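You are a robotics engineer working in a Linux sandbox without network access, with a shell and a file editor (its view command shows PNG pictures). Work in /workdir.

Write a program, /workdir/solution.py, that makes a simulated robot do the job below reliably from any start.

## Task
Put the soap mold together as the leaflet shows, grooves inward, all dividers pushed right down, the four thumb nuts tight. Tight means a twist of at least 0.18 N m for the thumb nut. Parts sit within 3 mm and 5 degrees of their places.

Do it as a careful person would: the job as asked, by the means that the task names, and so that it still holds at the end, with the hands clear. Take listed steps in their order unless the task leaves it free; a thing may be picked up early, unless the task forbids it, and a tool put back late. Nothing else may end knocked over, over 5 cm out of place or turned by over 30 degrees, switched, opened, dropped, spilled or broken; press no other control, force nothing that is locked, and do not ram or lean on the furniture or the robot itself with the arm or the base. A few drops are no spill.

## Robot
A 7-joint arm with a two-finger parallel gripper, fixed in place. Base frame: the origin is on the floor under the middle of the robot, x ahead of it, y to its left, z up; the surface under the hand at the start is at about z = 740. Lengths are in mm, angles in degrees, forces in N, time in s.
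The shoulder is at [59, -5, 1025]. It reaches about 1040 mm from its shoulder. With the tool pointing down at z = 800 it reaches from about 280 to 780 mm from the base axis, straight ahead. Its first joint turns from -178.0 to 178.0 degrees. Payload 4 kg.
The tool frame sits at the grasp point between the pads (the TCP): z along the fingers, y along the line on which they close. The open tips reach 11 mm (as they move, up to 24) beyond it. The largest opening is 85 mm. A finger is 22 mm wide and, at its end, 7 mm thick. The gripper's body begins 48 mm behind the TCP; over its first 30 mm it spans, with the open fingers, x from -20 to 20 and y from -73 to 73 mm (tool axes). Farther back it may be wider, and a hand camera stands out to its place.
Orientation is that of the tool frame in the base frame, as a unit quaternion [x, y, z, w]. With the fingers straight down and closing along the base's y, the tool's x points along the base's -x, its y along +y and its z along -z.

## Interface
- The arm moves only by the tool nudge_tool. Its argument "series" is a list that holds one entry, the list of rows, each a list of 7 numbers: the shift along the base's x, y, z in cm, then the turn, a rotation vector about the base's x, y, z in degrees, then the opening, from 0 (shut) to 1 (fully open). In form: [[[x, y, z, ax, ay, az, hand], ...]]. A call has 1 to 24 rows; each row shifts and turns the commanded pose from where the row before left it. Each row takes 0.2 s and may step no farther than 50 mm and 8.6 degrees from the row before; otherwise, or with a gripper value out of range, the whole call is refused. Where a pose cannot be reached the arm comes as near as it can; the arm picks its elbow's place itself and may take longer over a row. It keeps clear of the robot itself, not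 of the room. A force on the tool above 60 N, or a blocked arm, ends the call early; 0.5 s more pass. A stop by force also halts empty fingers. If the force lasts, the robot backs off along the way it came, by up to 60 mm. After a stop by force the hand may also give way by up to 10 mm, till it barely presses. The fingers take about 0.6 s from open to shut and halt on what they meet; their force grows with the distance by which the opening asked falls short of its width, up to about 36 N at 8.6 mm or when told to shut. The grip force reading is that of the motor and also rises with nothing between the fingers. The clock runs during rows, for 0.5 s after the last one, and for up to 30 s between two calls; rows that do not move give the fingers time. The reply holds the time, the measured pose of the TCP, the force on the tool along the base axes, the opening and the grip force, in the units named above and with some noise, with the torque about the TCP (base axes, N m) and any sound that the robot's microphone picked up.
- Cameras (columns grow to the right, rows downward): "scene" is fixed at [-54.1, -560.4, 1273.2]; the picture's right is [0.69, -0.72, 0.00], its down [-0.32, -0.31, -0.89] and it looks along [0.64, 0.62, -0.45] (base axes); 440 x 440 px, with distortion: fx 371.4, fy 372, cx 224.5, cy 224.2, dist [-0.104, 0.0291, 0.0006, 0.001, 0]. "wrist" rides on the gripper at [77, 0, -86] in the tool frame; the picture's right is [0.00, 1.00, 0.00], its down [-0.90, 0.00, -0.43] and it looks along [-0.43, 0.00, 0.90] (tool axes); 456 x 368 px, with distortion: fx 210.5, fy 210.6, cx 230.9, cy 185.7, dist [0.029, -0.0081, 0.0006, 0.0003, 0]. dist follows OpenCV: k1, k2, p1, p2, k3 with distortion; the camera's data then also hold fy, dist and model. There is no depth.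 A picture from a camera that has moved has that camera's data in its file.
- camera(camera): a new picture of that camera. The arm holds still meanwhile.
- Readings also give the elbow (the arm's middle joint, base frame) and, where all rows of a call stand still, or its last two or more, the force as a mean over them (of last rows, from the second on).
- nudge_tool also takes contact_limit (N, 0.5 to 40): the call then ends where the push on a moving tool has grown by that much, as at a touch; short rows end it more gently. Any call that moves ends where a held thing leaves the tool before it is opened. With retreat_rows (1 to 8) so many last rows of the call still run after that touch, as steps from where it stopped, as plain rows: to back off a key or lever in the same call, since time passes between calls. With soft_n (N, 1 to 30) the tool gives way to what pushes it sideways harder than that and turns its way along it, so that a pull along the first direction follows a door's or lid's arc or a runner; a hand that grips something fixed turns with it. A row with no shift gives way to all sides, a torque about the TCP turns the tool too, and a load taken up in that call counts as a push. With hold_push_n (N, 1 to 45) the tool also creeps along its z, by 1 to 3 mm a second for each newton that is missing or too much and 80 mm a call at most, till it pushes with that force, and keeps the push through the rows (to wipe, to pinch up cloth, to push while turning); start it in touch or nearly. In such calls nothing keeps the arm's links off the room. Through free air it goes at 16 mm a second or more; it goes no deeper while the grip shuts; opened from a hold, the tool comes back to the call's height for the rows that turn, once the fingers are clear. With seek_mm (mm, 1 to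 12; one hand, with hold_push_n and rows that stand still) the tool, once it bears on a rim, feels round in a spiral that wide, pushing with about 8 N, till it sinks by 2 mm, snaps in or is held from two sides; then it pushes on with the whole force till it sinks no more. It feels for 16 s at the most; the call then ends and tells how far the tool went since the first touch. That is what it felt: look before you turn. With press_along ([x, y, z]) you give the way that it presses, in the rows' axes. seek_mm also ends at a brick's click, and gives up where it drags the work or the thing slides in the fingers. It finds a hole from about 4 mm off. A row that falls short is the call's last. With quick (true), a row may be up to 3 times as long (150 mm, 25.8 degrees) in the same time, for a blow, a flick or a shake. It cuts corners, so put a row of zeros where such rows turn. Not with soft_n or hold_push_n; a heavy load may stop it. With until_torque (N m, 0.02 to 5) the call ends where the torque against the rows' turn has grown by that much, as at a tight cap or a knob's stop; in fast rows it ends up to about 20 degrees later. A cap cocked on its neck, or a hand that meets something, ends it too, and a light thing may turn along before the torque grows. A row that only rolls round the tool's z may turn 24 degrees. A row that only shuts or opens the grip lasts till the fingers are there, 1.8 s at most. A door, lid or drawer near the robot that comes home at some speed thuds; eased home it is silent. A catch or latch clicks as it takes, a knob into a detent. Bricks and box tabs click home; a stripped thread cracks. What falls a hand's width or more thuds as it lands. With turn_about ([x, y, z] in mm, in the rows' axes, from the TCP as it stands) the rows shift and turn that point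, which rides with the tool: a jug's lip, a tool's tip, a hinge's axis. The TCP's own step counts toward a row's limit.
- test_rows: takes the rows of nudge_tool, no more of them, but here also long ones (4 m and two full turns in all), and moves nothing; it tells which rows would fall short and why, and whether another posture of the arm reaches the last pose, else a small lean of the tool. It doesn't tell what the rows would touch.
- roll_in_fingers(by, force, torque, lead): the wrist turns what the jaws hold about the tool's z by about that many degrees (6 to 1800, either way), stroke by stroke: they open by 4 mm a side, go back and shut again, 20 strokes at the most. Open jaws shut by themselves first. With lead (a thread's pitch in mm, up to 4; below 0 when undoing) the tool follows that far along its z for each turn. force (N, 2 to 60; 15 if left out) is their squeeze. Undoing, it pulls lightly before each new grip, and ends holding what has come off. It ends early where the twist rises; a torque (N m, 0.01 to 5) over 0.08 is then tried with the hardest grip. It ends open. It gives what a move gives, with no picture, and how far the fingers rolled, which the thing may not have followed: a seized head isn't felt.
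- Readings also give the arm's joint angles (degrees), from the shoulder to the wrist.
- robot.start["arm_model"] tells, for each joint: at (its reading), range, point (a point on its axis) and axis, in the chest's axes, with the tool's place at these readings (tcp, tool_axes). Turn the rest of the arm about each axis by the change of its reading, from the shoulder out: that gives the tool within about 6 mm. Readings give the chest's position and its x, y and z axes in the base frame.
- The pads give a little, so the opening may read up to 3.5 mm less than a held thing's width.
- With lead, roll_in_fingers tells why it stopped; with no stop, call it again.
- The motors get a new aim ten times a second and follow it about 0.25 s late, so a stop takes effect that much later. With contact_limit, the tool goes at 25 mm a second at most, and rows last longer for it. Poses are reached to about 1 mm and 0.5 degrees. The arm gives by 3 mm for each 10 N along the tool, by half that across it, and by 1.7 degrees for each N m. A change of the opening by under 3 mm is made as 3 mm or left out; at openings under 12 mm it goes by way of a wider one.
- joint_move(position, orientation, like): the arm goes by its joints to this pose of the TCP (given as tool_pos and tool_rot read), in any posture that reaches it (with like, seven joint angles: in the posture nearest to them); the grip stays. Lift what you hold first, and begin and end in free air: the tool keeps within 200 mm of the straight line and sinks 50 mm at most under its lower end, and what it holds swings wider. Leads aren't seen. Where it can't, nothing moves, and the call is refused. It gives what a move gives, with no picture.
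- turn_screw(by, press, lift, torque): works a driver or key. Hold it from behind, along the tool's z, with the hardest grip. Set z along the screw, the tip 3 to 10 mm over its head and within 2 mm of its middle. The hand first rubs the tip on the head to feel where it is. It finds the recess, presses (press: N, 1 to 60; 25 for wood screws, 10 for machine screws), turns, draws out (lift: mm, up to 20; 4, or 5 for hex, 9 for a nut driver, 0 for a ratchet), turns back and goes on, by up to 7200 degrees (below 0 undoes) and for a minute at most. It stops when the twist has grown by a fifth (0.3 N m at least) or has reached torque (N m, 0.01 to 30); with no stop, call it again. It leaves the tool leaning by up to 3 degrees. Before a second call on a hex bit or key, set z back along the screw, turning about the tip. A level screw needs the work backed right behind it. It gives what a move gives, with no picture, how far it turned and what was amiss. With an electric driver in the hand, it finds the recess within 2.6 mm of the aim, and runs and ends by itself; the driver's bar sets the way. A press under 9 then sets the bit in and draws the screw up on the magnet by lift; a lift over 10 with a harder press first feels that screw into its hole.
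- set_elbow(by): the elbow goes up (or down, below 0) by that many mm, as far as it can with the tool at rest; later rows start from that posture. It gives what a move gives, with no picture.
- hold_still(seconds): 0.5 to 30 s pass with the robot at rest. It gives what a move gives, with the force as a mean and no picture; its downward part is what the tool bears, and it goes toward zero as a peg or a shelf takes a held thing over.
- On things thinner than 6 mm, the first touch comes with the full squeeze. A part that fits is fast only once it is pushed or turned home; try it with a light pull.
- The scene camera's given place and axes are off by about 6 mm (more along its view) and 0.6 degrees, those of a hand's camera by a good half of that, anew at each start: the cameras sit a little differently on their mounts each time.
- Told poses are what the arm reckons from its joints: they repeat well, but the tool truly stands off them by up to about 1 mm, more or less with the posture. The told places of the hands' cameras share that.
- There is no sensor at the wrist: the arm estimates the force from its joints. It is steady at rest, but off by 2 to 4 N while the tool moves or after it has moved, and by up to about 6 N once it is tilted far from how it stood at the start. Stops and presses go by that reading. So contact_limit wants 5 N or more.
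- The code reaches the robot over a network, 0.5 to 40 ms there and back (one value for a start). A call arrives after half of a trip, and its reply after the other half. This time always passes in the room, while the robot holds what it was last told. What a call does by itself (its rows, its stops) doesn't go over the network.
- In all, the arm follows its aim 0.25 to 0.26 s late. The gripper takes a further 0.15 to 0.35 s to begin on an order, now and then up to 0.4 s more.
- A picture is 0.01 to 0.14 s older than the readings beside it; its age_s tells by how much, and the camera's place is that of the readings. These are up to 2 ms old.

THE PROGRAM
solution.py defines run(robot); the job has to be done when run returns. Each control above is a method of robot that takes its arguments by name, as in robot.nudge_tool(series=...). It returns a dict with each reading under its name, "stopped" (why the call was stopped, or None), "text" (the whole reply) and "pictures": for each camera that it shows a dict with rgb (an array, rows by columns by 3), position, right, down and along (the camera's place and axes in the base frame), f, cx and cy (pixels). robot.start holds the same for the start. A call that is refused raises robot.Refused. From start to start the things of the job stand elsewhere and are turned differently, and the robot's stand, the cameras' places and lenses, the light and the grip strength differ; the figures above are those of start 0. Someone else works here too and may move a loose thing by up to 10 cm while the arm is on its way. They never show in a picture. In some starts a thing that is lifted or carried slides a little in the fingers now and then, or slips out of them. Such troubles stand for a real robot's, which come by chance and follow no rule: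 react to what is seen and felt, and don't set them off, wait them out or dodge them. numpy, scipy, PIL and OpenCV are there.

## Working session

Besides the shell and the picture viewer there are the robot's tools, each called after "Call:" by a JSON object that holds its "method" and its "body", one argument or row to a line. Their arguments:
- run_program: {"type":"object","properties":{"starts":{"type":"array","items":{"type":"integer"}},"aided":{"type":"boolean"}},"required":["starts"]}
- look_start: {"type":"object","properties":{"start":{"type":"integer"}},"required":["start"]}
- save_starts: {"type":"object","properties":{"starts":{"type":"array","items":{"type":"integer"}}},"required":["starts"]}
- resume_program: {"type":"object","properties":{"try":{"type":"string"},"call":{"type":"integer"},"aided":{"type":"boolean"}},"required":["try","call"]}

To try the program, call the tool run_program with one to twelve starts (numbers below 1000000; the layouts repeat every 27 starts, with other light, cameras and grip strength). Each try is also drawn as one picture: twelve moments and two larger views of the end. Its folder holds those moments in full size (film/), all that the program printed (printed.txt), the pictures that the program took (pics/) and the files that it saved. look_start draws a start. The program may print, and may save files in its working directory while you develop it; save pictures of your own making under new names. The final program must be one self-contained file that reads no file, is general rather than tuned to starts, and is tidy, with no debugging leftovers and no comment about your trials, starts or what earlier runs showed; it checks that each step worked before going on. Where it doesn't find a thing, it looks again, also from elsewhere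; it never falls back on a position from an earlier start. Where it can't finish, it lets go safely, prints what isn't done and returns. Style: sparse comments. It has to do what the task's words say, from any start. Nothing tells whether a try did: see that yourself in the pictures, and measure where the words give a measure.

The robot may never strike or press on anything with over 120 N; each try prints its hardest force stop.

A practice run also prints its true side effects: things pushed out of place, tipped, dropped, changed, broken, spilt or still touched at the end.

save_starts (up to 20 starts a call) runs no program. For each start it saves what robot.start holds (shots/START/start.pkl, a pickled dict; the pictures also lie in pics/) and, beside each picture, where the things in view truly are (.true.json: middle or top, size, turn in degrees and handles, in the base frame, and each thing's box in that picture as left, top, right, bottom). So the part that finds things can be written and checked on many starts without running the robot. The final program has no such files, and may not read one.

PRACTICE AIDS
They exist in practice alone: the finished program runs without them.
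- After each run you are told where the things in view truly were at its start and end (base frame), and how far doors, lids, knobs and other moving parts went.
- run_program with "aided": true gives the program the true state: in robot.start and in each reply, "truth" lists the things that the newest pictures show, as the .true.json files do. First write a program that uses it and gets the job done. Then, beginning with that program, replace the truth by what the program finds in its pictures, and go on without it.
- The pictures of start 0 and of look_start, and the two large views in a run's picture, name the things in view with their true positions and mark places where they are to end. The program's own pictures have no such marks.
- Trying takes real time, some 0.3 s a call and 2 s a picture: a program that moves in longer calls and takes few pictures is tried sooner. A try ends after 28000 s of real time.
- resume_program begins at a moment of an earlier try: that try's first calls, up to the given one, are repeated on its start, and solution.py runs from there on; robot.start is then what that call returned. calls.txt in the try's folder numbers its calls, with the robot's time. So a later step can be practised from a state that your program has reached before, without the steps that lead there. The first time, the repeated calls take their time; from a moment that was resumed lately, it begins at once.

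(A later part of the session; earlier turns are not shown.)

Call:
{"method": "run_program", "body": {
  "starts": [6,7,10,22],
  "aided": true
}}

```text
start 6: the program crashed; ended at 1384 s after 846 calls; force stops 0; side effects: mould nut2 is still touched; picture: runs/014_start6/film.png
truly, at the start (base frame, mm): mold base middle [659.0, 193.0, 793.0], turned -90.0 degrees; grooved side middle [623.0, 393.0, 771.0], turned -180.0 degrees; mold end middle [623.0, 503.0, 771.0], turned -180.0 degrees; long divider middle [624.0, -7.0, 771.0], turned 0.0 degrees; clamp batten middle [534.0, 643.0, 753.0], turned 115.0 degrees; grooved side middle [623.0, 448.0, 771.0], turned 0.0 degrees; mold end middle [623.0, 548.0, 771.0], turned 0.0 degrees; long divider middle [624.0, -45.0, 771.0], turned 0.0 degrees; clamp batten middle [664.0, -306.0, 750.0], turned 127.0 degrees; cross divider middle [624.0, -83.0, 771.0], turned 0.0 degrees; cross divider middle [624.0, -121.0, 771.0], turned 0.0 degrees; cross divider middle [624.0, -159.0, 771.0], turned 0.0 degrees; thumb nut middle [466.0, 259.0, 756.0], turned 75.0 degrees; thumb nut middle [481.0, 202.0, 756.0], turned -17.0 degrees; thumb nut middle [465.0, 139.0, 756.0], turned -105.0 degrees; thumb nut middle [525.0, 118.0, 756.0], turned 180.0 degrees
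truly, at the end (base frame, mm): mold base middle [586.0, 199.0, 793.0], turned -90.0 degrees; grooved side middle [493.0, 200.0, 789.0], turned -90.0 degrees; mold end middle [585.0, 316.0, 789.0], turned -180.0 degrees; long divider middle [613.0, 200.0, 789.0], turned 90.0 degrees; clamp batten middle [587.0, 71.0, 820.0], turned 91.0 degrees; grooved side middle [679.0, 201.0, 789.0], turned 90.0 degrees; mold end middle [585.0, 85.0, 789.0], turned 0.0 degrees; long divider middle [557.0, 200.0, 789.0], turned 90.0 degrees; clamp batten middle [585.0, 328.0, 817.0], turned 90.0 degrees; cross divider middle [585.0, 201.0, 789.0], turned 0.0 degrees; cross divider middle [584.0, 256.0, 789.0], turned 0.0 degrees; cross divider middle [585.0, 145.0, 789.0], turned 0.0 degrees; thumb nut middle [482.0, -165.0, 756.0], turned 66.0 degrees; thumb nut middle [493.0, 328.0, 831.0], turned 141.0 degrees; thumb nut middle [465.0, 140.0, 756.0], turned -105.0 degrees; thumb nut middle [484.0, -95.0, 756.0], turned 180.0 degrees
Traceback (most recent call last):
  File "solution.py", line 1553, in run
    job.run()
    ~~~~~~~^^
  File "solution.py", line 1524, in run
    self.assemble()
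    ~~~~~~~~~~~~~^^
  File "solution.py", line 1540, in assemble
    self.fill(seat)
    ~~~~~~~~~^^^^^^
  File "solution.py", line 1504, in fill
    self.tighten(seat)
    ~~~~~~~~~~~~^^^^^^
  File "solution.py", line 1453, in tighten
    _, tight = arm.roll(2880, TORQUE)
               ~~~~~~~~^^^^^^^^^^^^^^
  File "solution.py", line 678, in roll
    self.reading = self.robot.roll_in_fingers(by=by, force=15, torque=torque, lead=float(np.sign(by)))
                   ~~~~~~~~~~~~~~~~~~~~~~~~~~^^^^^^^^^^^^^^^^^^^^^^^^^^^^^^^^^^^^^^^^^^^^^^^^^^^^^^^^^
  File "solution.py", line 1568, in g
    r=f(**kw);s.calls+=1;s.t=r.get('time_s',s.t)
Refused: 2880 is not a number from -1800 to 1800

start 7: the program ran to its end; ended at 633 s after 422 calls; force stops 0; side effects: none; picture: runs/014_start7/film.png
truly, at the start (base frame, mm): mold base middle [650.0, 196.0, 793.0], turned -90.0 degrees; grooved side middle [615.0, 396.0, 771.0], turned 180.0 degrees; mold end middle [615.0, 506.0, 771.0], turned 180.0 degrees; long divider middle [615.0, -4.0, 771.0], turned 0.0 degrees; clamp batten middle [602.0, 668.0, 751.0], turned 60.0 degrees; grooved side middle [615.0, 451.0, 771.0], turned 0.0 degrees; mold end middle [615.0, 551.0, 771.0], turned 0.0 degrees; long divider middle [615.0, -42.0, 771.0], turned 0.0 degrees; clamp batten middle [710.0, -300.0, 745.0], turned -86.0 degrees; cross divider middle [615.0, -80.0, 771.0], turned 0.0 degrees; cross divider middle [615.0, -118.0, 771.0], turned 0.0 degrees; cross divider middle [615.0, -156.0, 771.0], turned 0.0 degrees; thumb nut middle [435.0, 363.0, 750.0], turned 173.0 degrees; thumb nut middle [490.0, 231.0, 756.0], turned -90.0 degrees; thumb nut middle [516.0, 172.0, 756.0], turned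 -145.0 degrees; thumb nut middle [506.0, 111.0, 756.0], turned -3.0 degrees
truly, at the end (base frame, mm): mold base middle [591.0, 195.0, 793.0], turned -90.0 degrees; grooved side middle [498.0, 195.0, 789.0], turned -90.0 degrees; mold end middle [590.0, 310.0, 789.0], turned 180.0 degrees; long divider middle [618.0, 194.0, 789.0], turned 90.0 degrees; clamp batten middle [602.0, 668.0, 751.0], turned 60.0 degrees; grooved side middle [684.0, 194.0, 789.0], turned 90.0 degrees; mold end middle [590.0, 79.0, 789.0], turned 0.0 degrees; long divider middle [562.0, 194.0, 789.0], turned 90.0 degrees; clamp batten middle [710.0, -300.0, 745.0], turned -86.0 degrees; cross divider middle [590.0, 193.0, 789.0], turned 0.0 degrees; cross divider middle [608.0, -23.0, 765.0], turned -5.0 degrees; cross divider middle [615.0, -156.0, 771.0], turned 0.0 degrees; thumb nut middle [435.0, 363.0, 750.0], turned 173.0 degrees; thumb nut middle [476.0, 517.0, 756.0], turned -90.0 degrees; thumb nut middle [475.0, -164.0, 756.0], turned -145.0 degrees; thumb nut middle [474.0, -94.0, 756.0], turned -4.0 degrees
Not done: the cross divider slipped out of the fingers. 7 cpu 25

start 10: the program crashed; ended at 1308 s after 784 calls; force stops 0; side effects: mould nut2 is still touched; picture: runs/014_start10/film.png
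truly, at the start (base frame, mm): mold base middle [704.0, 110.0, 793.0], turned -92.0 degrees; grooved side middle [675.0, 311.0, 771.0], turned 178.0 degrees; mold end middle [679.0, 421.0, 771.0], turned 178.0 degrees; long divider middle [663.0, -89.0, 771.0], turned -2.0 degrees; clamp batten middle [677.0, 572.0, 752.0], turned -51.0 degrees; grooved side middle [677.0, 366.0, 771.0], turned -2.0 degrees; mold end middle [680.0, 466.0, 771.0], turned -2.0 degrees; long divider middle [662.0, -127.0, 771.0], turned -2.0 degrees; clamp batten middle [666.0, -379.0, 751.0], turned -135.0 degrees; cross divider middle [661.0, -165.0, 771.0], turned -2.0 degrees; cross divider middle [660.0, -203.0, 771.0], turned -2.0 degrees; cross divider middle [659.0, -241.0, 771.0], turned -2.0 degrees; thumb nut middle [487.0, 224.0, 753.0], turned 92.0 degrees; thumb nut middle [530.0, 136.0, 756.0], turned -54.0 degrees; thumb nut middle [518.0, 61.0, 756.0], turned -98.0 degrees; thumb nut middle [541.0, 10.0, 756.0], turned -92.0 degrees
truly, at the end (base frame, mm): mold base middle [627.0, 110.0, 793.0], turned -91.0 degrees; grooved side middle [534.0, 111.0, 789.0], turned -91.0 degrees; mold end middle [628.0, 224.0, 789.0], turned 179.0 degrees; long divider middle [654.0, 108.0, 789.0], turned 89.0 degrees; clamp batten middle [630.0, 240.0, 817.0], turned -91.0 degrees; grooved side middle [720.0, 108.0, 789.0], turned 89.0 degrees; mold end middle [624.0, -6.0, 789.0], turned -1.0 degrees; long divider middle [598.0, 109.0, 789.0], turned 89.0 degrees; clamp batten middle [624.0, -19.0, 817.0], turned -91.0 degrees; cross divider middle [626.0, 108.0, 789.0], turned -1.0 degrees; cross divider middle [627.0, 165.0, 789.0], turned -1.0 degrees; cross divider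 middle [625.0, 52.0, 789.0], turned -1.0 degrees; thumb nut middle [487.0, 224.0, 753.0], turned 92.0 degrees; thumb nut middle [538.0, 241.0, 831.0], turned 85.0 degrees; thumb nut middle [521.0, -174.0, 756.0], turned -100.0 degrees; thumb nut middle [530.0, -245.0, 756.0], turned -93.0 degrees
Traceback (most recent call last):
  File "solution.py", line 1553, in run
    job.run()
    ~~~~~~~^^
  File "solution.py", line 1524, in run
    self.assemble()
    ~~~~~~~~~~~~~^^
  File "solution.py", line 1540, in assemble
    self.fill(seat)
    ~~~~~~~~~^^^^^^
  File "solution.py", line 1504, in fill
    self.tighten(seat)
    ~~~~~~~~~~~~^^^^^^
  File "solution.py", line 1453, in tighten
    _, tight = arm.roll(2880, TORQUE)
               ~~~~~~~~^^^^^^^^^^^^^^
  File "solution.py", line 678, in roll
    self.reading = self.robot.roll_in_fingers(by=by, force=15, torque=torque, lead=float(np.sign(by)))
                   ~~~~~~~~~~~~~~~~~~~~~~~~~~^^^^^^^^^^^^^^^^^^^^^^^^^^^^^^^^^^^^^^^^^^^^^^^^^^^^^^^^^
  File "solution.py", line 1568, in g
    r=f(**kw);s.calls+=1;s.t=r.get('time_s',s.t)
Refused: 2880 is not a number from -1800 to 1800

start 22: the program crashed; ended at 1324 s after 782 calls; force stops 0; side effects: mould nut1 is still touched; picture: runs/014_start22/film.png
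truly, at the start (base frame, mm): mold base middle [600.0, 96.0, 793.0], turned -90.0 degrees; grooved side middle [565.0, 296.0, 771.0], turned 180.0 degrees; mold end middle [565.0, 406.0, 771.0], turned 180.0 degrees; long divider middle [565.0, -104.0, 771.0], turned 0.0 degrees; clamp batten middle [624.0, 573.0, 750.0], turned 73.0 degrees; grooved side middle [565.0, 351.0, 771.0], turned 0.0 degrees; mold end middle [565.0, 451.0, 771.0], turned 0.0 degrees; long divider middle [565.0, -142.0, 771.0], turned 0.0 degrees; clamp batten middle [543.0, -402.0, 745.0], turned 102.0 degrees; cross divider middle [565.0, -180.0, 771.0], turned 0.0 degrees; cross divider middle [565.0, -218.0, 771.0], turned 0.0 degrees; cross divider middle [565.0, -256.0, 771.0], turned 0.0 degrees; thumb nut middle [379.0, 213.0, 753.0], turned -88.0 degrees; thumb nut middle [405.0, 107.0, 756.0], turned -30.0 degrees; thumb nut middle [462.0, 70.0, 756.0], turned 93.0 degrees; thumb nut middle [440.0, 12.0, 756.0], turned -89.0 degrees
truly, at the end (base frame, mm): mold base middle [600.0, 95.0, 793.0], turned -90.0 degrees; grooved side middle [508.0, 95.0, 789.0], turned -90.0 degrees; mold end middle [599.0, 209.0, 789.0], turned 180.0 degrees; long divider middle [627.0, 94.0, 789.0], turned 90.0 degrees; clamp batten middle [601.0, 225.0, 817.0], turned 90.0 degrees; grooved side middle [693.0, 95.0, 789.0], turned 90.0 degrees; mold end middle [600.0, -20.0, 789.0], turned 0.0 degrees; long divider middle [571.0, 94.0, 789.0], turned 90.0 degrees; clamp batten middle [602.0, -34.0, 817.0], turned 90.0 degrees; cross divider middle [600.0, 94.0, 789.0], turned 0.0 degrees; cross divider middle [599.0, 150.0, 789.0], turned 0.0 degrees; cross divider middle [599.0, 38.0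, 789.0], turned 0.0 degrees; thumb nut middle [509.0, 224.0, 830.0], turned -159.0 degrees; thumb nut middle [405.0, 107.0, 756.0], turned -30.0 degrees; thumb nut middle [462.0, 70.0, 756.0], turned 93.0 degrees; thumb nut middle [440.0, 12.0, 756.0], turned -89.0 degrees
Traceback (most recent call last):
  File "solution.py", line 1553, in run
    job.run()
    ~~~~~~~^^
  File "solution.py", line 1524, in run
    self.assemble()
    ~~~~~~~~~~~~~^^
  File "solution.py", line 1540, in assemble
    self.fill(seat)
    ~~~~~~~~~^^^^^^
  File "solution.py", line 1504, in fill
    self.tighten(seat)
    ~~~~~~~~~~~~^^^^^^
  File "solution.py", line 1453, in tighten
    _, tight = arm.roll(2880, TORQUE)
               ~~~~~~~~^^^^^^^^^^^^^^
  File "solution.py", line 678, in roll
    self.reading = self.robot.roll_in_fingers(by=by, force=15, torque=torque, lead=float(np.sign(by)))
                   ~~~~~~~~~~~~~~~~~~~~~~~~~~^^^^^^^^^^^^^^^^^^^^^^^^^^^^^^^^^^^^^^^^^^^^^^^^^^^^^^^^^
  File "solution.py", line 1568, in g
    r=f(**kw);s.calls+=1;s.t=r.get('time_s',s.t)
Refused: 2880 is not a number from -1800 to 1800
```

```bash
cd /workdir && for s in 6 7 10 22; do echo "== $s"; grep -E "===|RETRY|TROUBLE|FAILED|PRESS|REGRIP|roll|screwed|SOUND|STOP|pull|high" runs/014_start$s/log.txt | cut -c1-170; done
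```

```text
== 6
  38 === seat 0 side call 24
 101    high 1.0/0.93
 111 === seat 1 side call 72
 111 pull 70
 193    high 0.9/0.93
 216   pulled [498.5 221.4 813.7] err [ 2.4 -0.1  0.6] [ 0.15 -0.26  0.45] F [7.2, -0.6, -0.8] [0.45, 0.28, 0.33] w 20.0 22.2 
 225    high 0.1/0.92
 317    high 0.8/0.92 -0.4/0.94
 326 === seat 2 end call 210
 369    FAILED {'name': 'mold end', 'centre': [592.0, 309.0, 823.0], 'size': [173.0, 10.0, 45.0], 'yaw': 180.0, 'tilt': 3, 'foot_top_z': [797.0, 850.0]} mine [591.27 309.
 374    high 0.0/0.89 -0.8/0.90
 419    high 0.0/0.91 -0.3/0.93 0.4/0.87
 429 === seat 3 end call 284
 477    high -0.0/0.90 -1.1/0.89 -0.1/0.88 -0.7/0.93
 487 === seat 4 long divider call 324
 554    FAILED {'name': 'long divider', 'centre': [620.0, 195.0, 812.0], 'size': [226.0, 4.0, 45.0], 'yaw': 89.0, 'tilt': 12, 'foot_top_z': [767.0, 856.0]} mine [619.3  1
 561    high -0.1/0.88 -1.2/0.85 -1.9/0.93 -0.9/0.93
 607    FAILED {'name': 'long divider', 'centre': [621.0, 199.0, 830.0], 'size': [226.0, 4.0, 45.0], 'yaw': 89.0, 'tilt': 2, 'foot_top_z': [804.0, 857.0]} mine [620.7  19
 621    high -0.2/0.87 -0.1/0.87 -0.7/0.94 -0.0/0.89
 661    high -0.3/0.91 -1.0/0.86 0.0/0.87 -0.8/0.91 0.1/0.77
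 671 === seat 5 long divider call 459
 720    high -0.7/0.90 -1.5/0.88 -0.0/0.71 -0.8/0.85 0.2/0.85 -1.1/0.86
 730 === seat 6 cross divider call 499
 775    high -0.1/0.92 -0.4/0.91 0.3/0.78 -0.1/0.85 0.4/0.83 1.2/0.82 -0.3/0.85
 785 === seat 7 cross divider call 539
 831    high -0.2/0.88 0.0/0.89 -0.0/0.90 0.3/0.81 -0.1/0.85 -0.2/0.87 -0.1/0.79 -0.2/0.91
 842 === seat 8 cross divider call 579
 842 pull 6
 848    high -0.4/0.90 -0.8/0.92 -0.0/0.90 -0.5/0.82 -0.6/0.88 0.0/0.85 -0.4/0.83 -0.4/0.89
 870   pulled [495.1 227.2 811.3] err [ 2.6 -0.7 -0.5] [-0.04 -0.4   0.19] F [8.5, -0.1, 0.1] [0.23, 0.03, 0.2] w 20.0 22.7 
 880    high 0.1/0.90 -0.4/0.91 0.4/0.88 0.3/0.85 0.1/0.86 0.7/0.86 0.0/0.85 -0.2/0.87
 937    high -0.4/0.89 1.6/0.86 -0.0/0.86 -0.7/0.87 -0.7/0.86 -0.6/0.92 -0.4/0.80 -0.3/0.89 -0.3/0.88
 947 === seat 9 batten call 643
 957 RETRY the batten is not where it was
 965    high 0.4/0.87 -0.1/0.33 0.2/0.83 -0.6/0.81 -0.7/0.87 -0.3/0.90 -0.4/0.81 -0.3/0.89 -0.4/0.87
 976 === seat 9 batten call 659
 983 RETRY the batten is not where it was
 990    high 0.1/0.88 1.0/0.74 -0.0/0.84 -0.6/0.87 -0.4/0.88 -0.1/0.87 -0.4/0.89 -0.4/0.88 -0.3/0.87
1001 === seat 9 batten call 673
1077    high 0.2/0.91 1.2/0.81 0.0/0.83 -0.5/0.83 -0.6/0.89 -0.5/0.90 -0.2/0.79 -0.3/0.91 -0.2/0.84 0.3/0.83
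1088 === seat 10 batten call 737
1165    high -0.5/0.85 0.8/0.84 -0.7/0.85 0.5/0.75 -0.8/0.81 -0.6/0.89 -0.4/0.87 -0.6/0.91 -0.0/0.81 0.1/0.88 1.1/0.66
1176 === seat 11 nut call 802
1234   roll 288 288.0 None [493.1 328.7 853.4] -107.92002494822805
1295   roll 1728 810.0 None [493.3 328.5 853.3] 161.62380627574902
1352   roll 576 576.0 None [492.5 328.3 851.6] -55.09629726958005
1352   screwed 1674.0 False
1358    high 0.4/0.91 2.2/0.89 0.3/0.81 0.4/0.69 -0.5/0.86 -0.3/0.91 -0.6/0.86 -0.6/0.88 -0.5/0.83 0.7/0.88 -0.8/0.64 0.6/0.54
1379   PRESS nut [1.57]
== 7
  38 === seat 0 side call 24
 104    high -0.4/0.85
 113 === seat 1 side call 74
 113 pull 60
 191    high -0.5/0.86
 213   pulled [497.6 222.9 811.8] err [ 2.7 -0.5  0.3] [-0.07 -0.2   0.07] F [5.5, -1.6, 1.4] [0.28, 0.08, 0.17] w 20.0 39.4 
 222    high -0.7/0.87
 304    high -0.5/0.87 -1.1/0.86
 313 === seat 2 end call 203
 371    high -0.7/0.88 -1.6/0.88 -0.2/0.81
 380 === seat 3 end call 250
 428    high -2.3/0.80 -1.9/0.84 -0.7/0.83 -1.0/0.82
 438 === seat 4 long divider call 290
 488    high -1.8/0.83 -0.7/0.74 -0.4/0.82 -1.3/0.81 0.0/0.76
 497 === seat 5 long divider call 330
 549    high -0.8/0.82 0.4/0.73 -0.1/0.79 -0.3/0.66 -1.7/0.86 0.9/0.74
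 559 === seat 6 cross divider call 370
 604    high -0.3/0.85 -0.1/0.82 -0.1/0.81 -0.5/0.70 1.6/0.72 -0.1/0.78 -0.9/0.74
 614 === seat 7 cross divider call 410
 630    STOP stopped in row 8: the held thing left the tool; the commanded pose is now the measured one
 630 RETRY the arm was stopped on its way
 632 TROUBLE the cross divider slipped out of the fingers
== 10
  39 === seat 0 side call 24
 103    high -0.5/0.93
 113 === seat 1 side call 72
 113 pull 82
 199    high -0.6/0.94
 222   pulled [533.4 142.7 811.9] err [ 3.   0.1 -0. ] [ 0.35 -0.47 -0.25] F [6.0, -0.3, 0.6] [0.09, -0.01, 0.0] w 19.8 22.6 
 231    high -0.2/0.93
 300    high -0.1/0.94 -0.7/0.95
 309 === seat 2 end call 192
 357    high 0.0/0.92 -0.7/0.93 0.2/0.82
 367 === seat 3 end call 232
 426    FAILED {'name': 'mold end', 'centre': [624.0, -5.0, 829.0], 'size': [173.0, 10.0, 45.0], 'yaw': -2.0, 'tilt': 3, 'foot_top_z': [803.0, 856.0]} mine [623.28  -4.72
 432    high 0.6/0.83 0.4/0.87 -0.1/0.88
 495    FAILED {'name': 'mold end', 'centre': [625.0, -6.0, 794.0], 'size': [173.0, 10.0, 45.0], 'yaw': -1.0, 'tilt': 0, 'foot_top_z': [771.0, 817.0]} mine [624.22  -5.53
 501    high 1.2/0.87 0.4/0.86 -0.6/0.93
 522    FAILED {'name': 'mold end', 'centre': [628.0, 7.0, 828.0], 'size': [173.0, 10.0, 45.0], 'yaw': -1.0, 'tilt': 5, 'foot_top_z': [798.0, 857.0]} mine [627.81   7.28 
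 529    high 0.6/0.79 0.5/0.90 -0.5/0.93
 549    FAILED {'name': 'mold end', 'centre': [628.0, 7.0, 827.0], 'size': [173.0, 10.0, 45.0], 'yaw': -1.0, 'tilt': 5, 'foot_top_z': [797.0, 857.0]} mine [628.13   7.54 
 556    high 0.9/0.80 0.6/0.87 -0.4/0.92
 577    FAILED {'name': 'mold end', 'centre': [628.0, 7.0, 828.0], 'size': [173.0, 10.0, 45.0], 'yaw': -1.0, 'tilt': 5, 'foot_top_z': [798.0, 857.0]} mine [628.19   7.31 
 584    high 0.5/0.80 0.4/0.90 0.1/0.89
 584 RETRY the end does not go in
 602    high 0.3/0.76 0.0/0.90 0.6/0.84
 612 === seat 3 end call 406
 660    high 0.6/0.74 -0.4/0.90 0.0/0.85 -0.6/0.94
 670 === seat 4 long divider call 446
 724    high -0.8/0.91 -1.0/0.88 0.2/0.82 -0.5/0.86 1.1/0.80
 734 === seat 5 long divider call 486
 784    high -0.4/0.86 -0.7/0.87 0.2/0.88 -0.6/0.75 -1.1/0.85 1.0/0.80
 794 === seat 6 cross divider call 526
 841    high -0.5/0.89 -0.2/0.85 -0.2/0.86 -0.8/0.80 -1.5/0.89 0.9/0.79 -1.0/0.84
 851 === seat 7 cross divider call 566
 901    high -0.3/0.89 -0.3/0.88 0.3/0.88 -0.1/0.83 -0.4/0.79 0.2/0.87 -0.4/0.82 -0.4/0.91
 912 === seat 8 cross divider call 606
 961    high 0.1/0.90 1.5/0.79 0.1/0.86 -0.3/0.82 -0.7/0.87 0.1/0.91 -0.0/0.77 -0.1/0.87 -0.1/0.92
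 972 === seat 9 batten call 646
1028    high 0.1/0.80 -0.7/0.88 0.4/0.77 -0.1/0.73 -0.7/0.91 -0.5/0.90 -0.4/0.82 -0.4/0.93 -0.3/0.93 -0.0/0.77
1039 === seat 10 batten call 695
1096    high -0.4/0.88 1.8/0.81 0.7/0.78 1.8/0.68 0.0/0.89 0.3/0.92 0.3/0.81 0.2/0.91 0.6/0.85 0.7/0.81 0.1/0.93
1107 === seat 11 nut call 742
1161   roll 288 288.0 None [537.8 240.6 851.9] -108.41270790204352
1222   roll 1728 810.0 None [537.8 241.1 854.4] 161.49894044696123
1278   roll 576 576.0 None [538.2 241.1 853.2] -54.5745437508005
1278   screwed 1674.0 False
1284    high -1.1/0.84 1.7/0.76 0.5/0.77 0.7/0.55 -1.0/0.90 0.0/0.94 -0.3/0.87 -0.4/0.93 -0.4/0.84 0.3/0.71 -0.7/0.93 0.3/0.47
1303   PRESS nut [2.38]
== 22
  39 === seat 0 side call 24
 107    high 0.1/0.95
 116 === seat 1 side call 73
 176    high -0.2/0.96 -0.5/0.90
 185 === seat 2 end call 121
 232    high 0.1/0.87 0.1/0.89 0.2/0.80
 242 === seat 3 end call 161
 291    high 0.8/0.82 0.2/0.81 -0.2/0.80 -0.8/0.91
 300 === seat 4 long divider call 201
 350    high 0.5/0.73 1.6/0.81 0.1/0.72 -0.5/0.82 -1.1/0.84
 360 === seat 5 long divider call 241
 410    high 0.2/0.71 2.3/0.76 -0.1/0.87 -0.4/0.79 -1.3/0.85 -0.9/0.92
 434   PRESS side [0.39 0.39]
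 434 === seat 6 cross divider call 289
 479    high 0.3/0.86 0.9/0.81 0.2/0.85 -0.4/0.68 -1.3/0.80 0.7/0.83 -0.6/0.83
 490 === seat 7 cross divider call 329
 536    high 1.5/0.85 -0.1/0.85 0.0/0.85 -0.5/0.75 -0.2/0.74 -0.6/0.88 -0.5/0.87 -0.4/0.88
 547 === seat 8 cross divider call 369
 593    high 0.9/0.78 -0.7/0.28 -0.1/0.88 -0.9/0.73 -0.5/0.83 -0.7/0.91 -0.7/0.87 -0.5/0.85 -0.6/0.88
 604 === seat 9 batten call 409
 686    high -0.0/0.83 2.1/0.78 0.6/0.79 -0.7/0.78 -0.4/0.89 -0.1/0.92 -0.7/0.83 -0.7/0.93 -0.7/0.86 -0.2/0.97
 712   PRESS side [0.19 0.19]
 712 === seat 10 batten call 481
 768    high 0.3/0.77 2.5/0.64 -0.9/0.59 0.6/0.66 -0.1/0.85 -0.4/0.89 -0.6/0.87 -0.8/0.93 -0.7/0.90 -0.2/0.50 -0.8/0.78
 792   PRESS side [0.1 0.1]
 792 === seat 11 nut call 537
 829 RETRY the nut is not where it was
 837    high 0.7/0.85 2.1/0.70 -0.2/0.53 0.9/0.67 -1.2/0.78 -0.3/0.94 -0.8/0.86 -1.0/0.93 -0.5/0.88 -0.0/0.51 -0.6/0.80
 848 === seat 11 nut call 569
 858 RETRY the nut is not where it was
 866    high 1.8/0.76 1.8/0.67 -0.5/0.59 1.3/0.53 0.5/0.49 0.2/0.61 -0.3/0.79 -0.4/0.88 -0.1/0.84 0.3/0.50 -0.2/0.75
 877 === seat 11 nut call 585
 977 RETRY the nut cannot be reached
 984    high 2.1/0.70 1.9/0.71 -0.1/0.39 1.5/0.56 0.5/0.58 -0.1/0.56 -0.3/0.80 -0.5/0.88 -0.1/0.78 0.5/0.53 -0.3/0.75
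 995 === seat 11 nut call 659
1093 RETRY the nut cannot be reached
1100    high 1.4/0.75 2.0/0.71 -0.5/0.39 1.4/0.54 -0.1/0.59 0.5/0.62 -0.3/0.80 -0.6/0.87 -0.2/0.74 -0.0/0.58 -0.5/0.73
1112 === seat 11 nut call 733
1174   roll 288 288.0 None [507.9 224.9 849.6] -108.35341400855066
1246   roll 1728 810.0 None [508.3 224.  858.1] 161.90798218795317
1295    STOP the grip shut on nothing
1295   roll 576 370.0 the grip shut on nothing [509.3 224.  860.6] -27.24191528837784
1295   screwed 1468.0 False
1300    high 1.6/0.80 2.4/0.75 0.3/0.68 1.1/0.62 0.6/0.61 0.0/0.61 -0.1/0.78 -0.4/0.82 0.0/0.88 0.2/0.36 -0.4/0.76 -0.8/0.77
1319   PRESS nut [0.21]
```

```bash
cd /workdir && awk '$1>=1176' runs/014_start6/log.txt | cut -c1-210 | grep -v "view " ; ls runs/014_start6 | grep -v "^v"; tail -45 runs/014_start6/calls.txt | cut -c1-200
```

```text
1176    extra
1176 === seat 11 nut call 802
1183   near nut [487.1 519.7 749.7] yaw -90.44 rp [ 3.3 17.1] sup 0.59/104 | true d [-0.4  2.5  0.9] yaw -18 tilt 0
1183     cand nut [487.1 515.3 748.9] yaw -0.02 rp [ 2.3 -0.8] sup 0.92/101 | true d [-0.  -0.   0.4] yaw -18 tilt 0
1183   level nut [486.8 514.9 748.9] yaw -0.02 rp [-0.  0.] sup 0.87/98 | true d [-0.2 -0.1  0.4] yaw -18 tilt 0 True
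1187   above nut [486.7 515.2 748.8] yaw 0.01 rp [ 0. -0.] sup 0.78/64 | true d [-0.3  0.2  0.3] yaw -18 tilt 0
1187   found nut [486.7 515.2 748.9] yaw 0.00 rp [0. 0.] sup 0.83/163 | true d [-0.3  0.2  0.4] yaw -18 tilt 0
1192   gripped [486.7 514.9 775.3] err [-0.03 -0.29  1.02] [-0.35 -0.12 -0.23] F [2.2, 0.5, 0.4] [0.1, 0.27, 0.06] w 26.0 22.6 
1197    true {'name': 'thumb nut', 'centre': [535.0, 330.0, 857.0], 'size': [28.0, 28.0, 15.0], 'yaw': 14.0, 'tilt': 1, 'foot_top_z': [849.0, 864.0]} mine [535.33 329.82 856.57]
1197   stayed mold [584.4 199.5 749.1] yaw -90.11 rp [0. 0.] sup 0.92/422 | true d [-1.6 -0.6  0.1] yaw -90 tilt 0 moved [ 0.93 -1.2   0.02  0.02  0.01 -0.  ]
1201    settle [-0.71  0.25  0.37  0.25  0.28  0.43] slid 0.6 F [ 0.6  0.5 10.6]
1206     feel nut [0 0] level 14.1 F [ 0.7 -0.2  6.5]
1208     feel nut [1.3 0. ] level 14.9 F [ 0.8 -0.3  7.7]
1210     feel nut [-0.65  1.13] level 14.7 F [ 0.2 -1.6  7. ]
1211     feel nut [-0.65 -1.13] level 10.4 F [ 2.7  0.5 -1.3]
1213     thread level 5.7 F [ 0.7 -1.2  5.7]
1234   roll 288 288.0 None [493.1 328.7 853.4] -107.92002494822805
1295   roll 1728 810.0 None [493.3 328.5 853.3] 161.62380627574902
1352   roll 576 576.0 None [492.5 328.3 851.6] -55.09629726958005
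1352   screwed 1674.0 False
1358   track mold [584.3 200.7 749. ] yaw -90.14 rp [ 0. -0.] sup 0.67/2616 | true d [-1.7  1.7  0. ] yaw -90 tilt 0 moved [-0.35 -1.29 -0.03  0.02 -0.01 -0.03]
1358    base base [584.2 200.8 749. ] yaw -89.91 rp [-0.  0.] sup 0.72/243 | true d [-1.8  1.8  0. ] yaw -90 tilt 0
1358    high 0.4/0.91 2.2/0.89 0.3/0.81 0.4/0.69 -0.5/0.86 -0.3/0.91 -0.6/0.86 -0.6/0.88 -0.5/0.83 0.7/0.88 -0.8/0.64 0.6/0.54
1370    extra
1379   PRESS nut [1.57]
calls.txt
film
film.png
job_0_24.pkl
job_10_737.pkl
job_11_802.pkl
job_1_72.pkl
job_2_210.pkl
job_3_284.pkl
job_4_324.pkl
job_5_459.pkl
job_6_499.pkl
job_7_539.pkl
job_8_579.pkl
job_9_643.pkl
job_9_659.pkl
job_9_673.pkl
job_nut.pkl
log.txt
pics
printed.txt
solution.py
801 1176.4 s nudge_tool
802 1176.4 s camera
803 1181.3 s nudge_tool
804 1181.3 s camera
805 1183.8 s nudge_tool
806 1183.8 s camera
807 1187.2 s nudge_tool
808 1187.3 s camera
809 1188.4 s nudge_tool
810 1190.8 s nudge_tool
811 1192.4 s nudge_tool
812 1194.5 s nudge_tool
813 1197.4 s nudge_tool
814 1197.4 s camera
815 1198.5 s nudge_tool
816 1200.7 s nudge_tool
817 1201.8 s nudge_tool
818 1202.6 s nudge_tool
819 1203.3 s nudge_tool
820 1205.4 s nudge_tool
821 1206.9 s nudge_tool
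822 1208.4 s nudge_tool
823 1210.0 s nudge_tool
824 1211.5 s nudge_tool
825 1213.0 s nudge_tool
826 1234.5 s roll_in_fingers
827 1235.2 s nudge_tool
828 1295.9 s roll_in_fingers
829 1352.4 s roll_in_fingers
830 1353.5 s nudge_tool
831 1357.0 s nudge_tool
832 1357.0 s camera
833 1358.9 s nudge_tool
834 1358.9 s camera
835 1365.3 s nudge_tool
836 1365.3 s camera
837 1370.6 s nudge_tool
838 1370.7 s camera
839 1374.6 s nudge_tool
840 1377.1 s nudge_tool
841 1378.4 s nudge_tool
842 1379.3 s nudge_tool
843 1380.5 s nudge_tool
844 1382.2 s nudge_tool
845 1384.0 s nudge_tool
```

View /workdir/runs/014_start7/film.png

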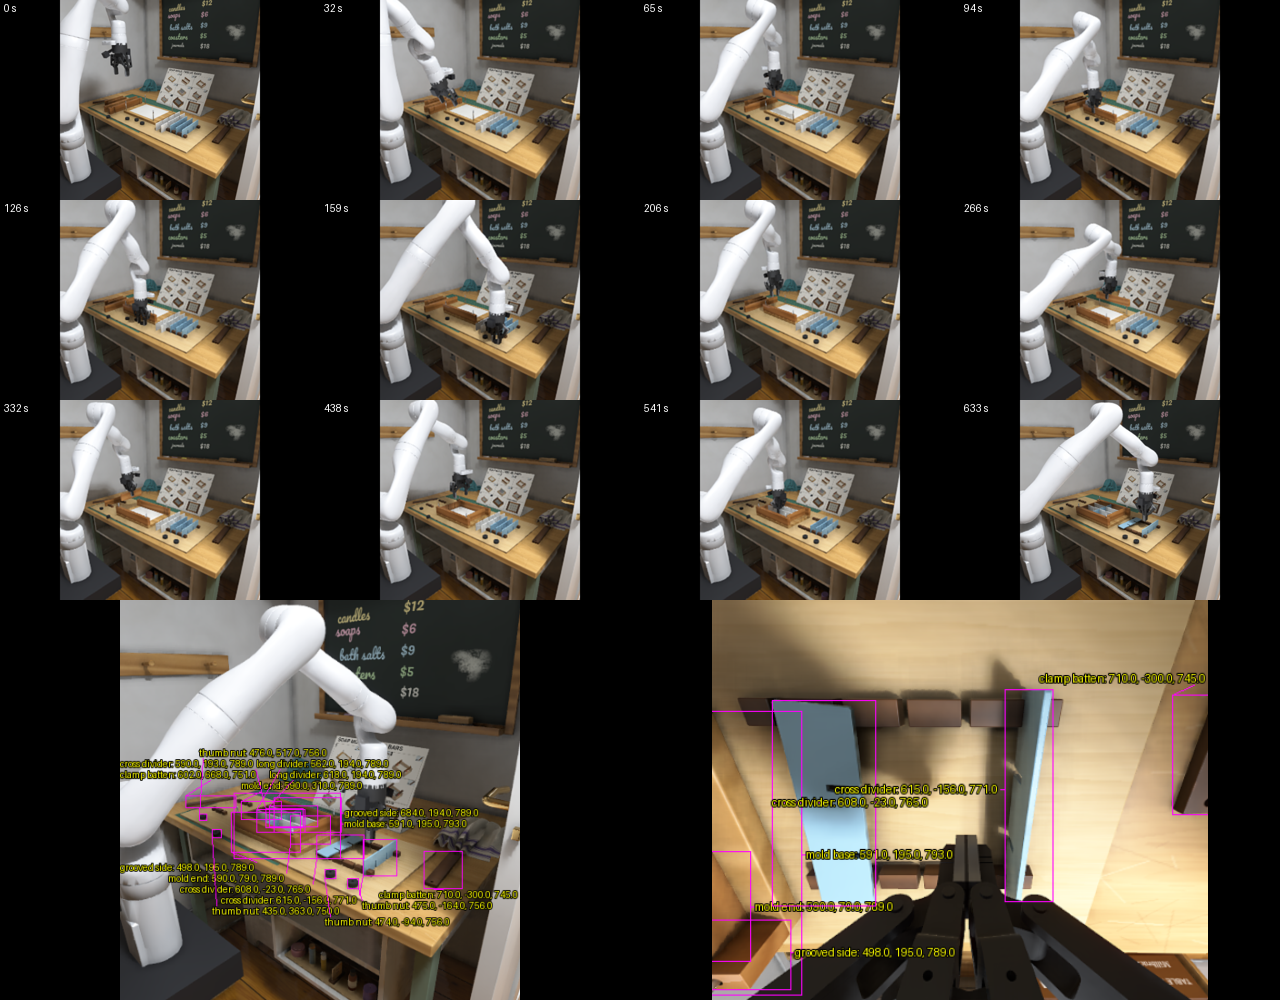

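```bash
cd /workdir && awk '$1>=614' runs/014_start7/log.txt | cut -c1-230 ; tail -16 runs/014_start7/calls.txt; echo; awk '$1>=326 && $1<=420' runs/014_start6/log.txt | cut -c1-200 | grep -v " view "
```

```text
 614       view 85 call 410
 614    extra
 614 === seat 7 cross divider call 410
 618       view 86 call 412
 619       view 87 call 414
 619   near cross divider [ 615.4 -117.8  751.2] yaw 0.12 rp [ 0.  -0.1] sup 0.72/279 | true d [0.3 0.2 2.7] yaw 0 tilt 0
 619     cand cross divider [ 615.3 -117.8  751.2] yaw 0.12 rp [ 0.  -0.1] sup 0.75/279 | true d [0.3 0.2 2.7] yaw 0 tilt 0
 619     cand cross divider [ 638.6 -117.6  751.2] yaw 0.10 rp [0.2 0.3] sup 0.55/272 | true d [23.8  0.3  2.7] yaw 0 tilt 0
 619   level cross divider [ 615.  -117.8  749. ] yaw 0.07 rp [0. 0.] sup 0.84/279 | true d [0.  0.2 0.5] yaw 0 tilt 0 True
 619   plan [ 0.    0.   36.16  0.    0.    0.  ] 20.0 0 False
 622       view 88 call 416
 622   above cross divider [ 615.1 -118.5  749.1] yaw 0.08 rp [0. 0.] sup 0.95/80 | true d [ 0.1 -0.5  0.6] yaw 0 tilt 0
 622   found cross divider [ 615.1 -118.5  749. ] yaw 0.07 rp [0. 0.] sup 0.88/359 | true d [ 0.1 -0.5  0.5] yaw 0 tilt 0
 627   gripped [ 614.3 -118.7  785.2] err [-0.79 -0.2   0.04] [ 0.09 -0.01  0.04] F [-0.9, 1.5, 0.1] [0.0, 0.01, 0.03] w 4.0 35.1 
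 630    STOP stopped in row 8: the held thing left the tool; the commanded pose is now the measured one
 630 RETRY the arm was stopped on its way
 632 TROUBLE the cross divider slipped out of the fingers
407 608.8 s nudge_tool
408 608.8 s camera
409 614.1 s nudge_tool
410 614.1 s camera
411 618.2 s nudge_tool
412 618.2 s camera
413 619.7 s nudge_tool
414 619.7 s camera
415 622.4 s nudge_tool
416 622.4 s camera
417 623.5 s nudge_tool
418 625.9 s nudge_tool
419 627.0 s nudge_tool
420 628.2 s nudge_tool
421 630.4 s nudge_tool
422 632.5 s nudge_tool

 326    extra
 326 === seat 2 end call 210
 334   near end [623.  503.8 747.9] yaw 179.74 rp [-0.3 -0.1] sup 0.81/321 | true d [ 0.1  0.6 -0.6] yaw -180 tilt 0
 334   level end [622.8 503.6 748.8] yaw 179.73 rp [-0. -0.] sup 0.90/319 | true d [-0.2  0.6  0.3] yaw -180 tilt 0 True
 334   plan [  3.4   -0.    38.33  31.26  -0.   177.27] 26.0 0 False
 337   above end [622.4 502.9 749.6] yaw 179.80 rp [-0.   0.1] sup 0.89/85 | true d [-0.6 -0.1  1.1] yaw -180 tilt 0
 337   found end [622.5 503.  749.3] yaw 179.76 rp [-0. -0.] sup 0.89/405 | true d [-0.5 -0.1  0.8] yaw -180 tilt 0
 342   gripped [620.3 503.7 787.7] err [1.2  0.75 0.09] [ 0.02 -0.18 -0.1 ] F [1.3, -1.0, -0.1] [0.18, 0.01, 0.23] w 10.0 22.6 
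 346    true {'name': 'mold end', 'centre': [593.0, 296.0, 878.0], 'size': [173.0, 10.0, 45.0], 'yaw': -180.0, 'tilt': 0, 'foot_top_z': [855.0, 900.0]} mine [592.6  296.1  877.98]
 346   stayed mold [591.2 193.6 749. ] yaw -90.01 rp [-0.  0.] sup 0.85/233 | true d [-0.8 -0.4  0. ] yaw -90 tilt 0 moved [-0.13 -0.38  0.01 -0.03  0.01 -0.12]
 351    settle [ 1.    0.44  0.11  0.07 -0.21  0.15] slid -0.0 F [-0.2 -0.6  7.5]
 357     feel 45.0 1 3.3 [1.2 0. ] lag [0.95 0.44] F [0.9 1.4 0.5] [0.01, 0.12, 0.05]
 357     feel 45.0 1 6.0 [1.2 0. ] lag [1.05 2.15] F [1.3 0.3 0.8] [0.07, 0.35, 0.06]
 359     feel 45.0 1 3.3 [1.5 0.7] lag [0.78 1.43] F [0.8 1.3 0.7] [-0.06, 0.08, 0.15]
 360     feel 45.0 1 6.0 [1.5 0.7] lag [0.77 0.63] F [ 0.8 -0.2  1.3] [0.04, 0.15, 0.26]
 361     feel 45.0 0 3.3 [-1.2  0. ] lag [0.24 0.97] F [0.2 0.1 1.1] [0.23, 0.19, 0.12]
 362     feel 45.0 0 6.0 [-1.2  0. ] lag [1.66 0.72] F [1.4 0.5 0.7] [0.01, 0.26, 0.19]
 363     feel 45.0 0 3.3 [-1.5  0.7] lag [0.48 0.11] F [-2.6  0.6 -1.1] [0.22, 0.02, 0.06]
 364     feel 45.0 0 6.0 [-1.5  0.7] lag [ 1.25 -0.08] F [-2.3  1.  -1.4] [-0.02, 0.13, 0.06]
 366     feel 45.0 0 3.3 [-1.5 -0.7] lag [-0.26 -1.16] F [-0.8 -0.7 -2.4] [0.16, 0.54, 0.07]
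 366     feel 45.0 0 6.0 [-1.5 -0.7] lag [ 0.06 -1.09] F [-1.8  0.5 -1.5] [0.04, 0.21, 0.11]
 367     step 37.0 lag [1.53 1.47] F [ 0.   0.6 -1.5] [-0.12, 0.01, -0.02]
 368     step 35.0 lag [1.37 1.64] F [ 1.2  0.1 -0.4] [0.09, -0.01, 0.14]
 369     step 33.0 lag [0.77 1.04] F [ 0.7 -0.3  0.1] [0.12, 0.01, 0.15]
 369    FAILED {'name': 'mold end', 'centre': [592.0, 309.0, 823.0], 'size': [173.0, 10.0, 45.0], 'yaw': 180.0, 'tilt': 3, 'foot_top_z': [797.0, 850.0]} mine [591.27 309.3  823.41]
 374   track mold [592.  194.3 749.1] yaw -90.14 rp [-0.1 -0. ] sup 0.82/1662 | true d [0.1 0.3 0.1] yaw -90 tilt 0 moved [-0.82  0.43  0.13 -0.11 -0.02 -0.24]
 374    base base [591.7 194.3 749. ] yaw -89.97 rp [-0. -0.] sup 0.78/496 | true d [-0.3  0.3  0. ] yaw -90 tilt 0
 374    high 0.0/0.89 -0.8/0.90
 383    settle [ 0.41  0.81  0.69 -0.05 -0.19  0.2 ] slid -0.9 F [-1.4  0.4 11.6]
 390    true {'name': 'mold end', 'centre': [594.0, 296.0, 878.0], 'size': [173.0, 10.0, 45.0], 'yaw': 180.0, 'tilt': 0, 'foot_top_z': [855.0, 901.0]} mine [592.59 295.9  877.89]
 390   stayed mold [590.8 194.1 749. ] yaw -89.89 rp [-0.  0.] sup 0.86/230 | true d [-1.2  0.1 -0. ] yaw -90 tilt 0 moved [ 0.15 -0.99 -0.01 -0.02  0.    0.08]
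 394    settle [ 0.75 -0.19  0.1   0.05  0.09 -0.21] slid -1.0 F [-0.7 -1.4  9.2]
 399     feel 45.0 1 3.3 [1.2 0. ] lag [-0.65 -0.14] F [ 2.2 -0.3  1.1] [0.14, 0.42, 0.1]
 400     feel 45.0 1 6.0 [1.2 0. ] lag [0.08 0.12] F [ 2.1  1.7 -0.1] [-0.02, 0.22, -0.02]
 401     feel 45.0 0 3.3 [-1.2  0. ] lag [-0.25 -0.35] F [-0.1  0.6  0.3] [0.05, 0.37, 0.2]
 402     feel 45.0 0 6.0 [-1.2  0. ] lag [ 0.13 -0.55] F [0.7 1.2 0.3] [0.04, 0.56, 0.23]
 403     step 37.0 lag [ 0. -0.] F [0.8 0.8 1.5] [-0.03, 0.27, 0.09]
 404     step 35.0 lag [-0.34 -0.67] F [2.  0.6 0.5] [0.04, 0.28, -0.08]
 405     step 33.0 lag [-0.7 -0.7] F [ 0.8 -0.8 -1.5] [0.21, 0.01, 0.06]
 409     sink (0, 0) level 0.1 lag [0. 0.] F [ 0.2 -0.2  2.2]
 411     press level -0.1 lag [ 9.28 10.36] F [-5.2 -4.1 17.7]
 419   track mold [591.9 194.3 749.1] yaw -90.08 rp [-0.1  0.1] sup 0.81/1621 | true d [0.  0.2 0.1] yaw -90 tilt 0 moved [-0.03  0.2   0.08 -0.09  0.11 -0.11]
 419    base base [591.8 194.4 749. ] yaw -90.01 rp [-0.  0.] sup 0.83/359 | true d [-0.2  0.4 -0. ] yaw -90 tilt 0
 419    high 0.0/0.91 -0.3/0.93 0.4/0.87
```

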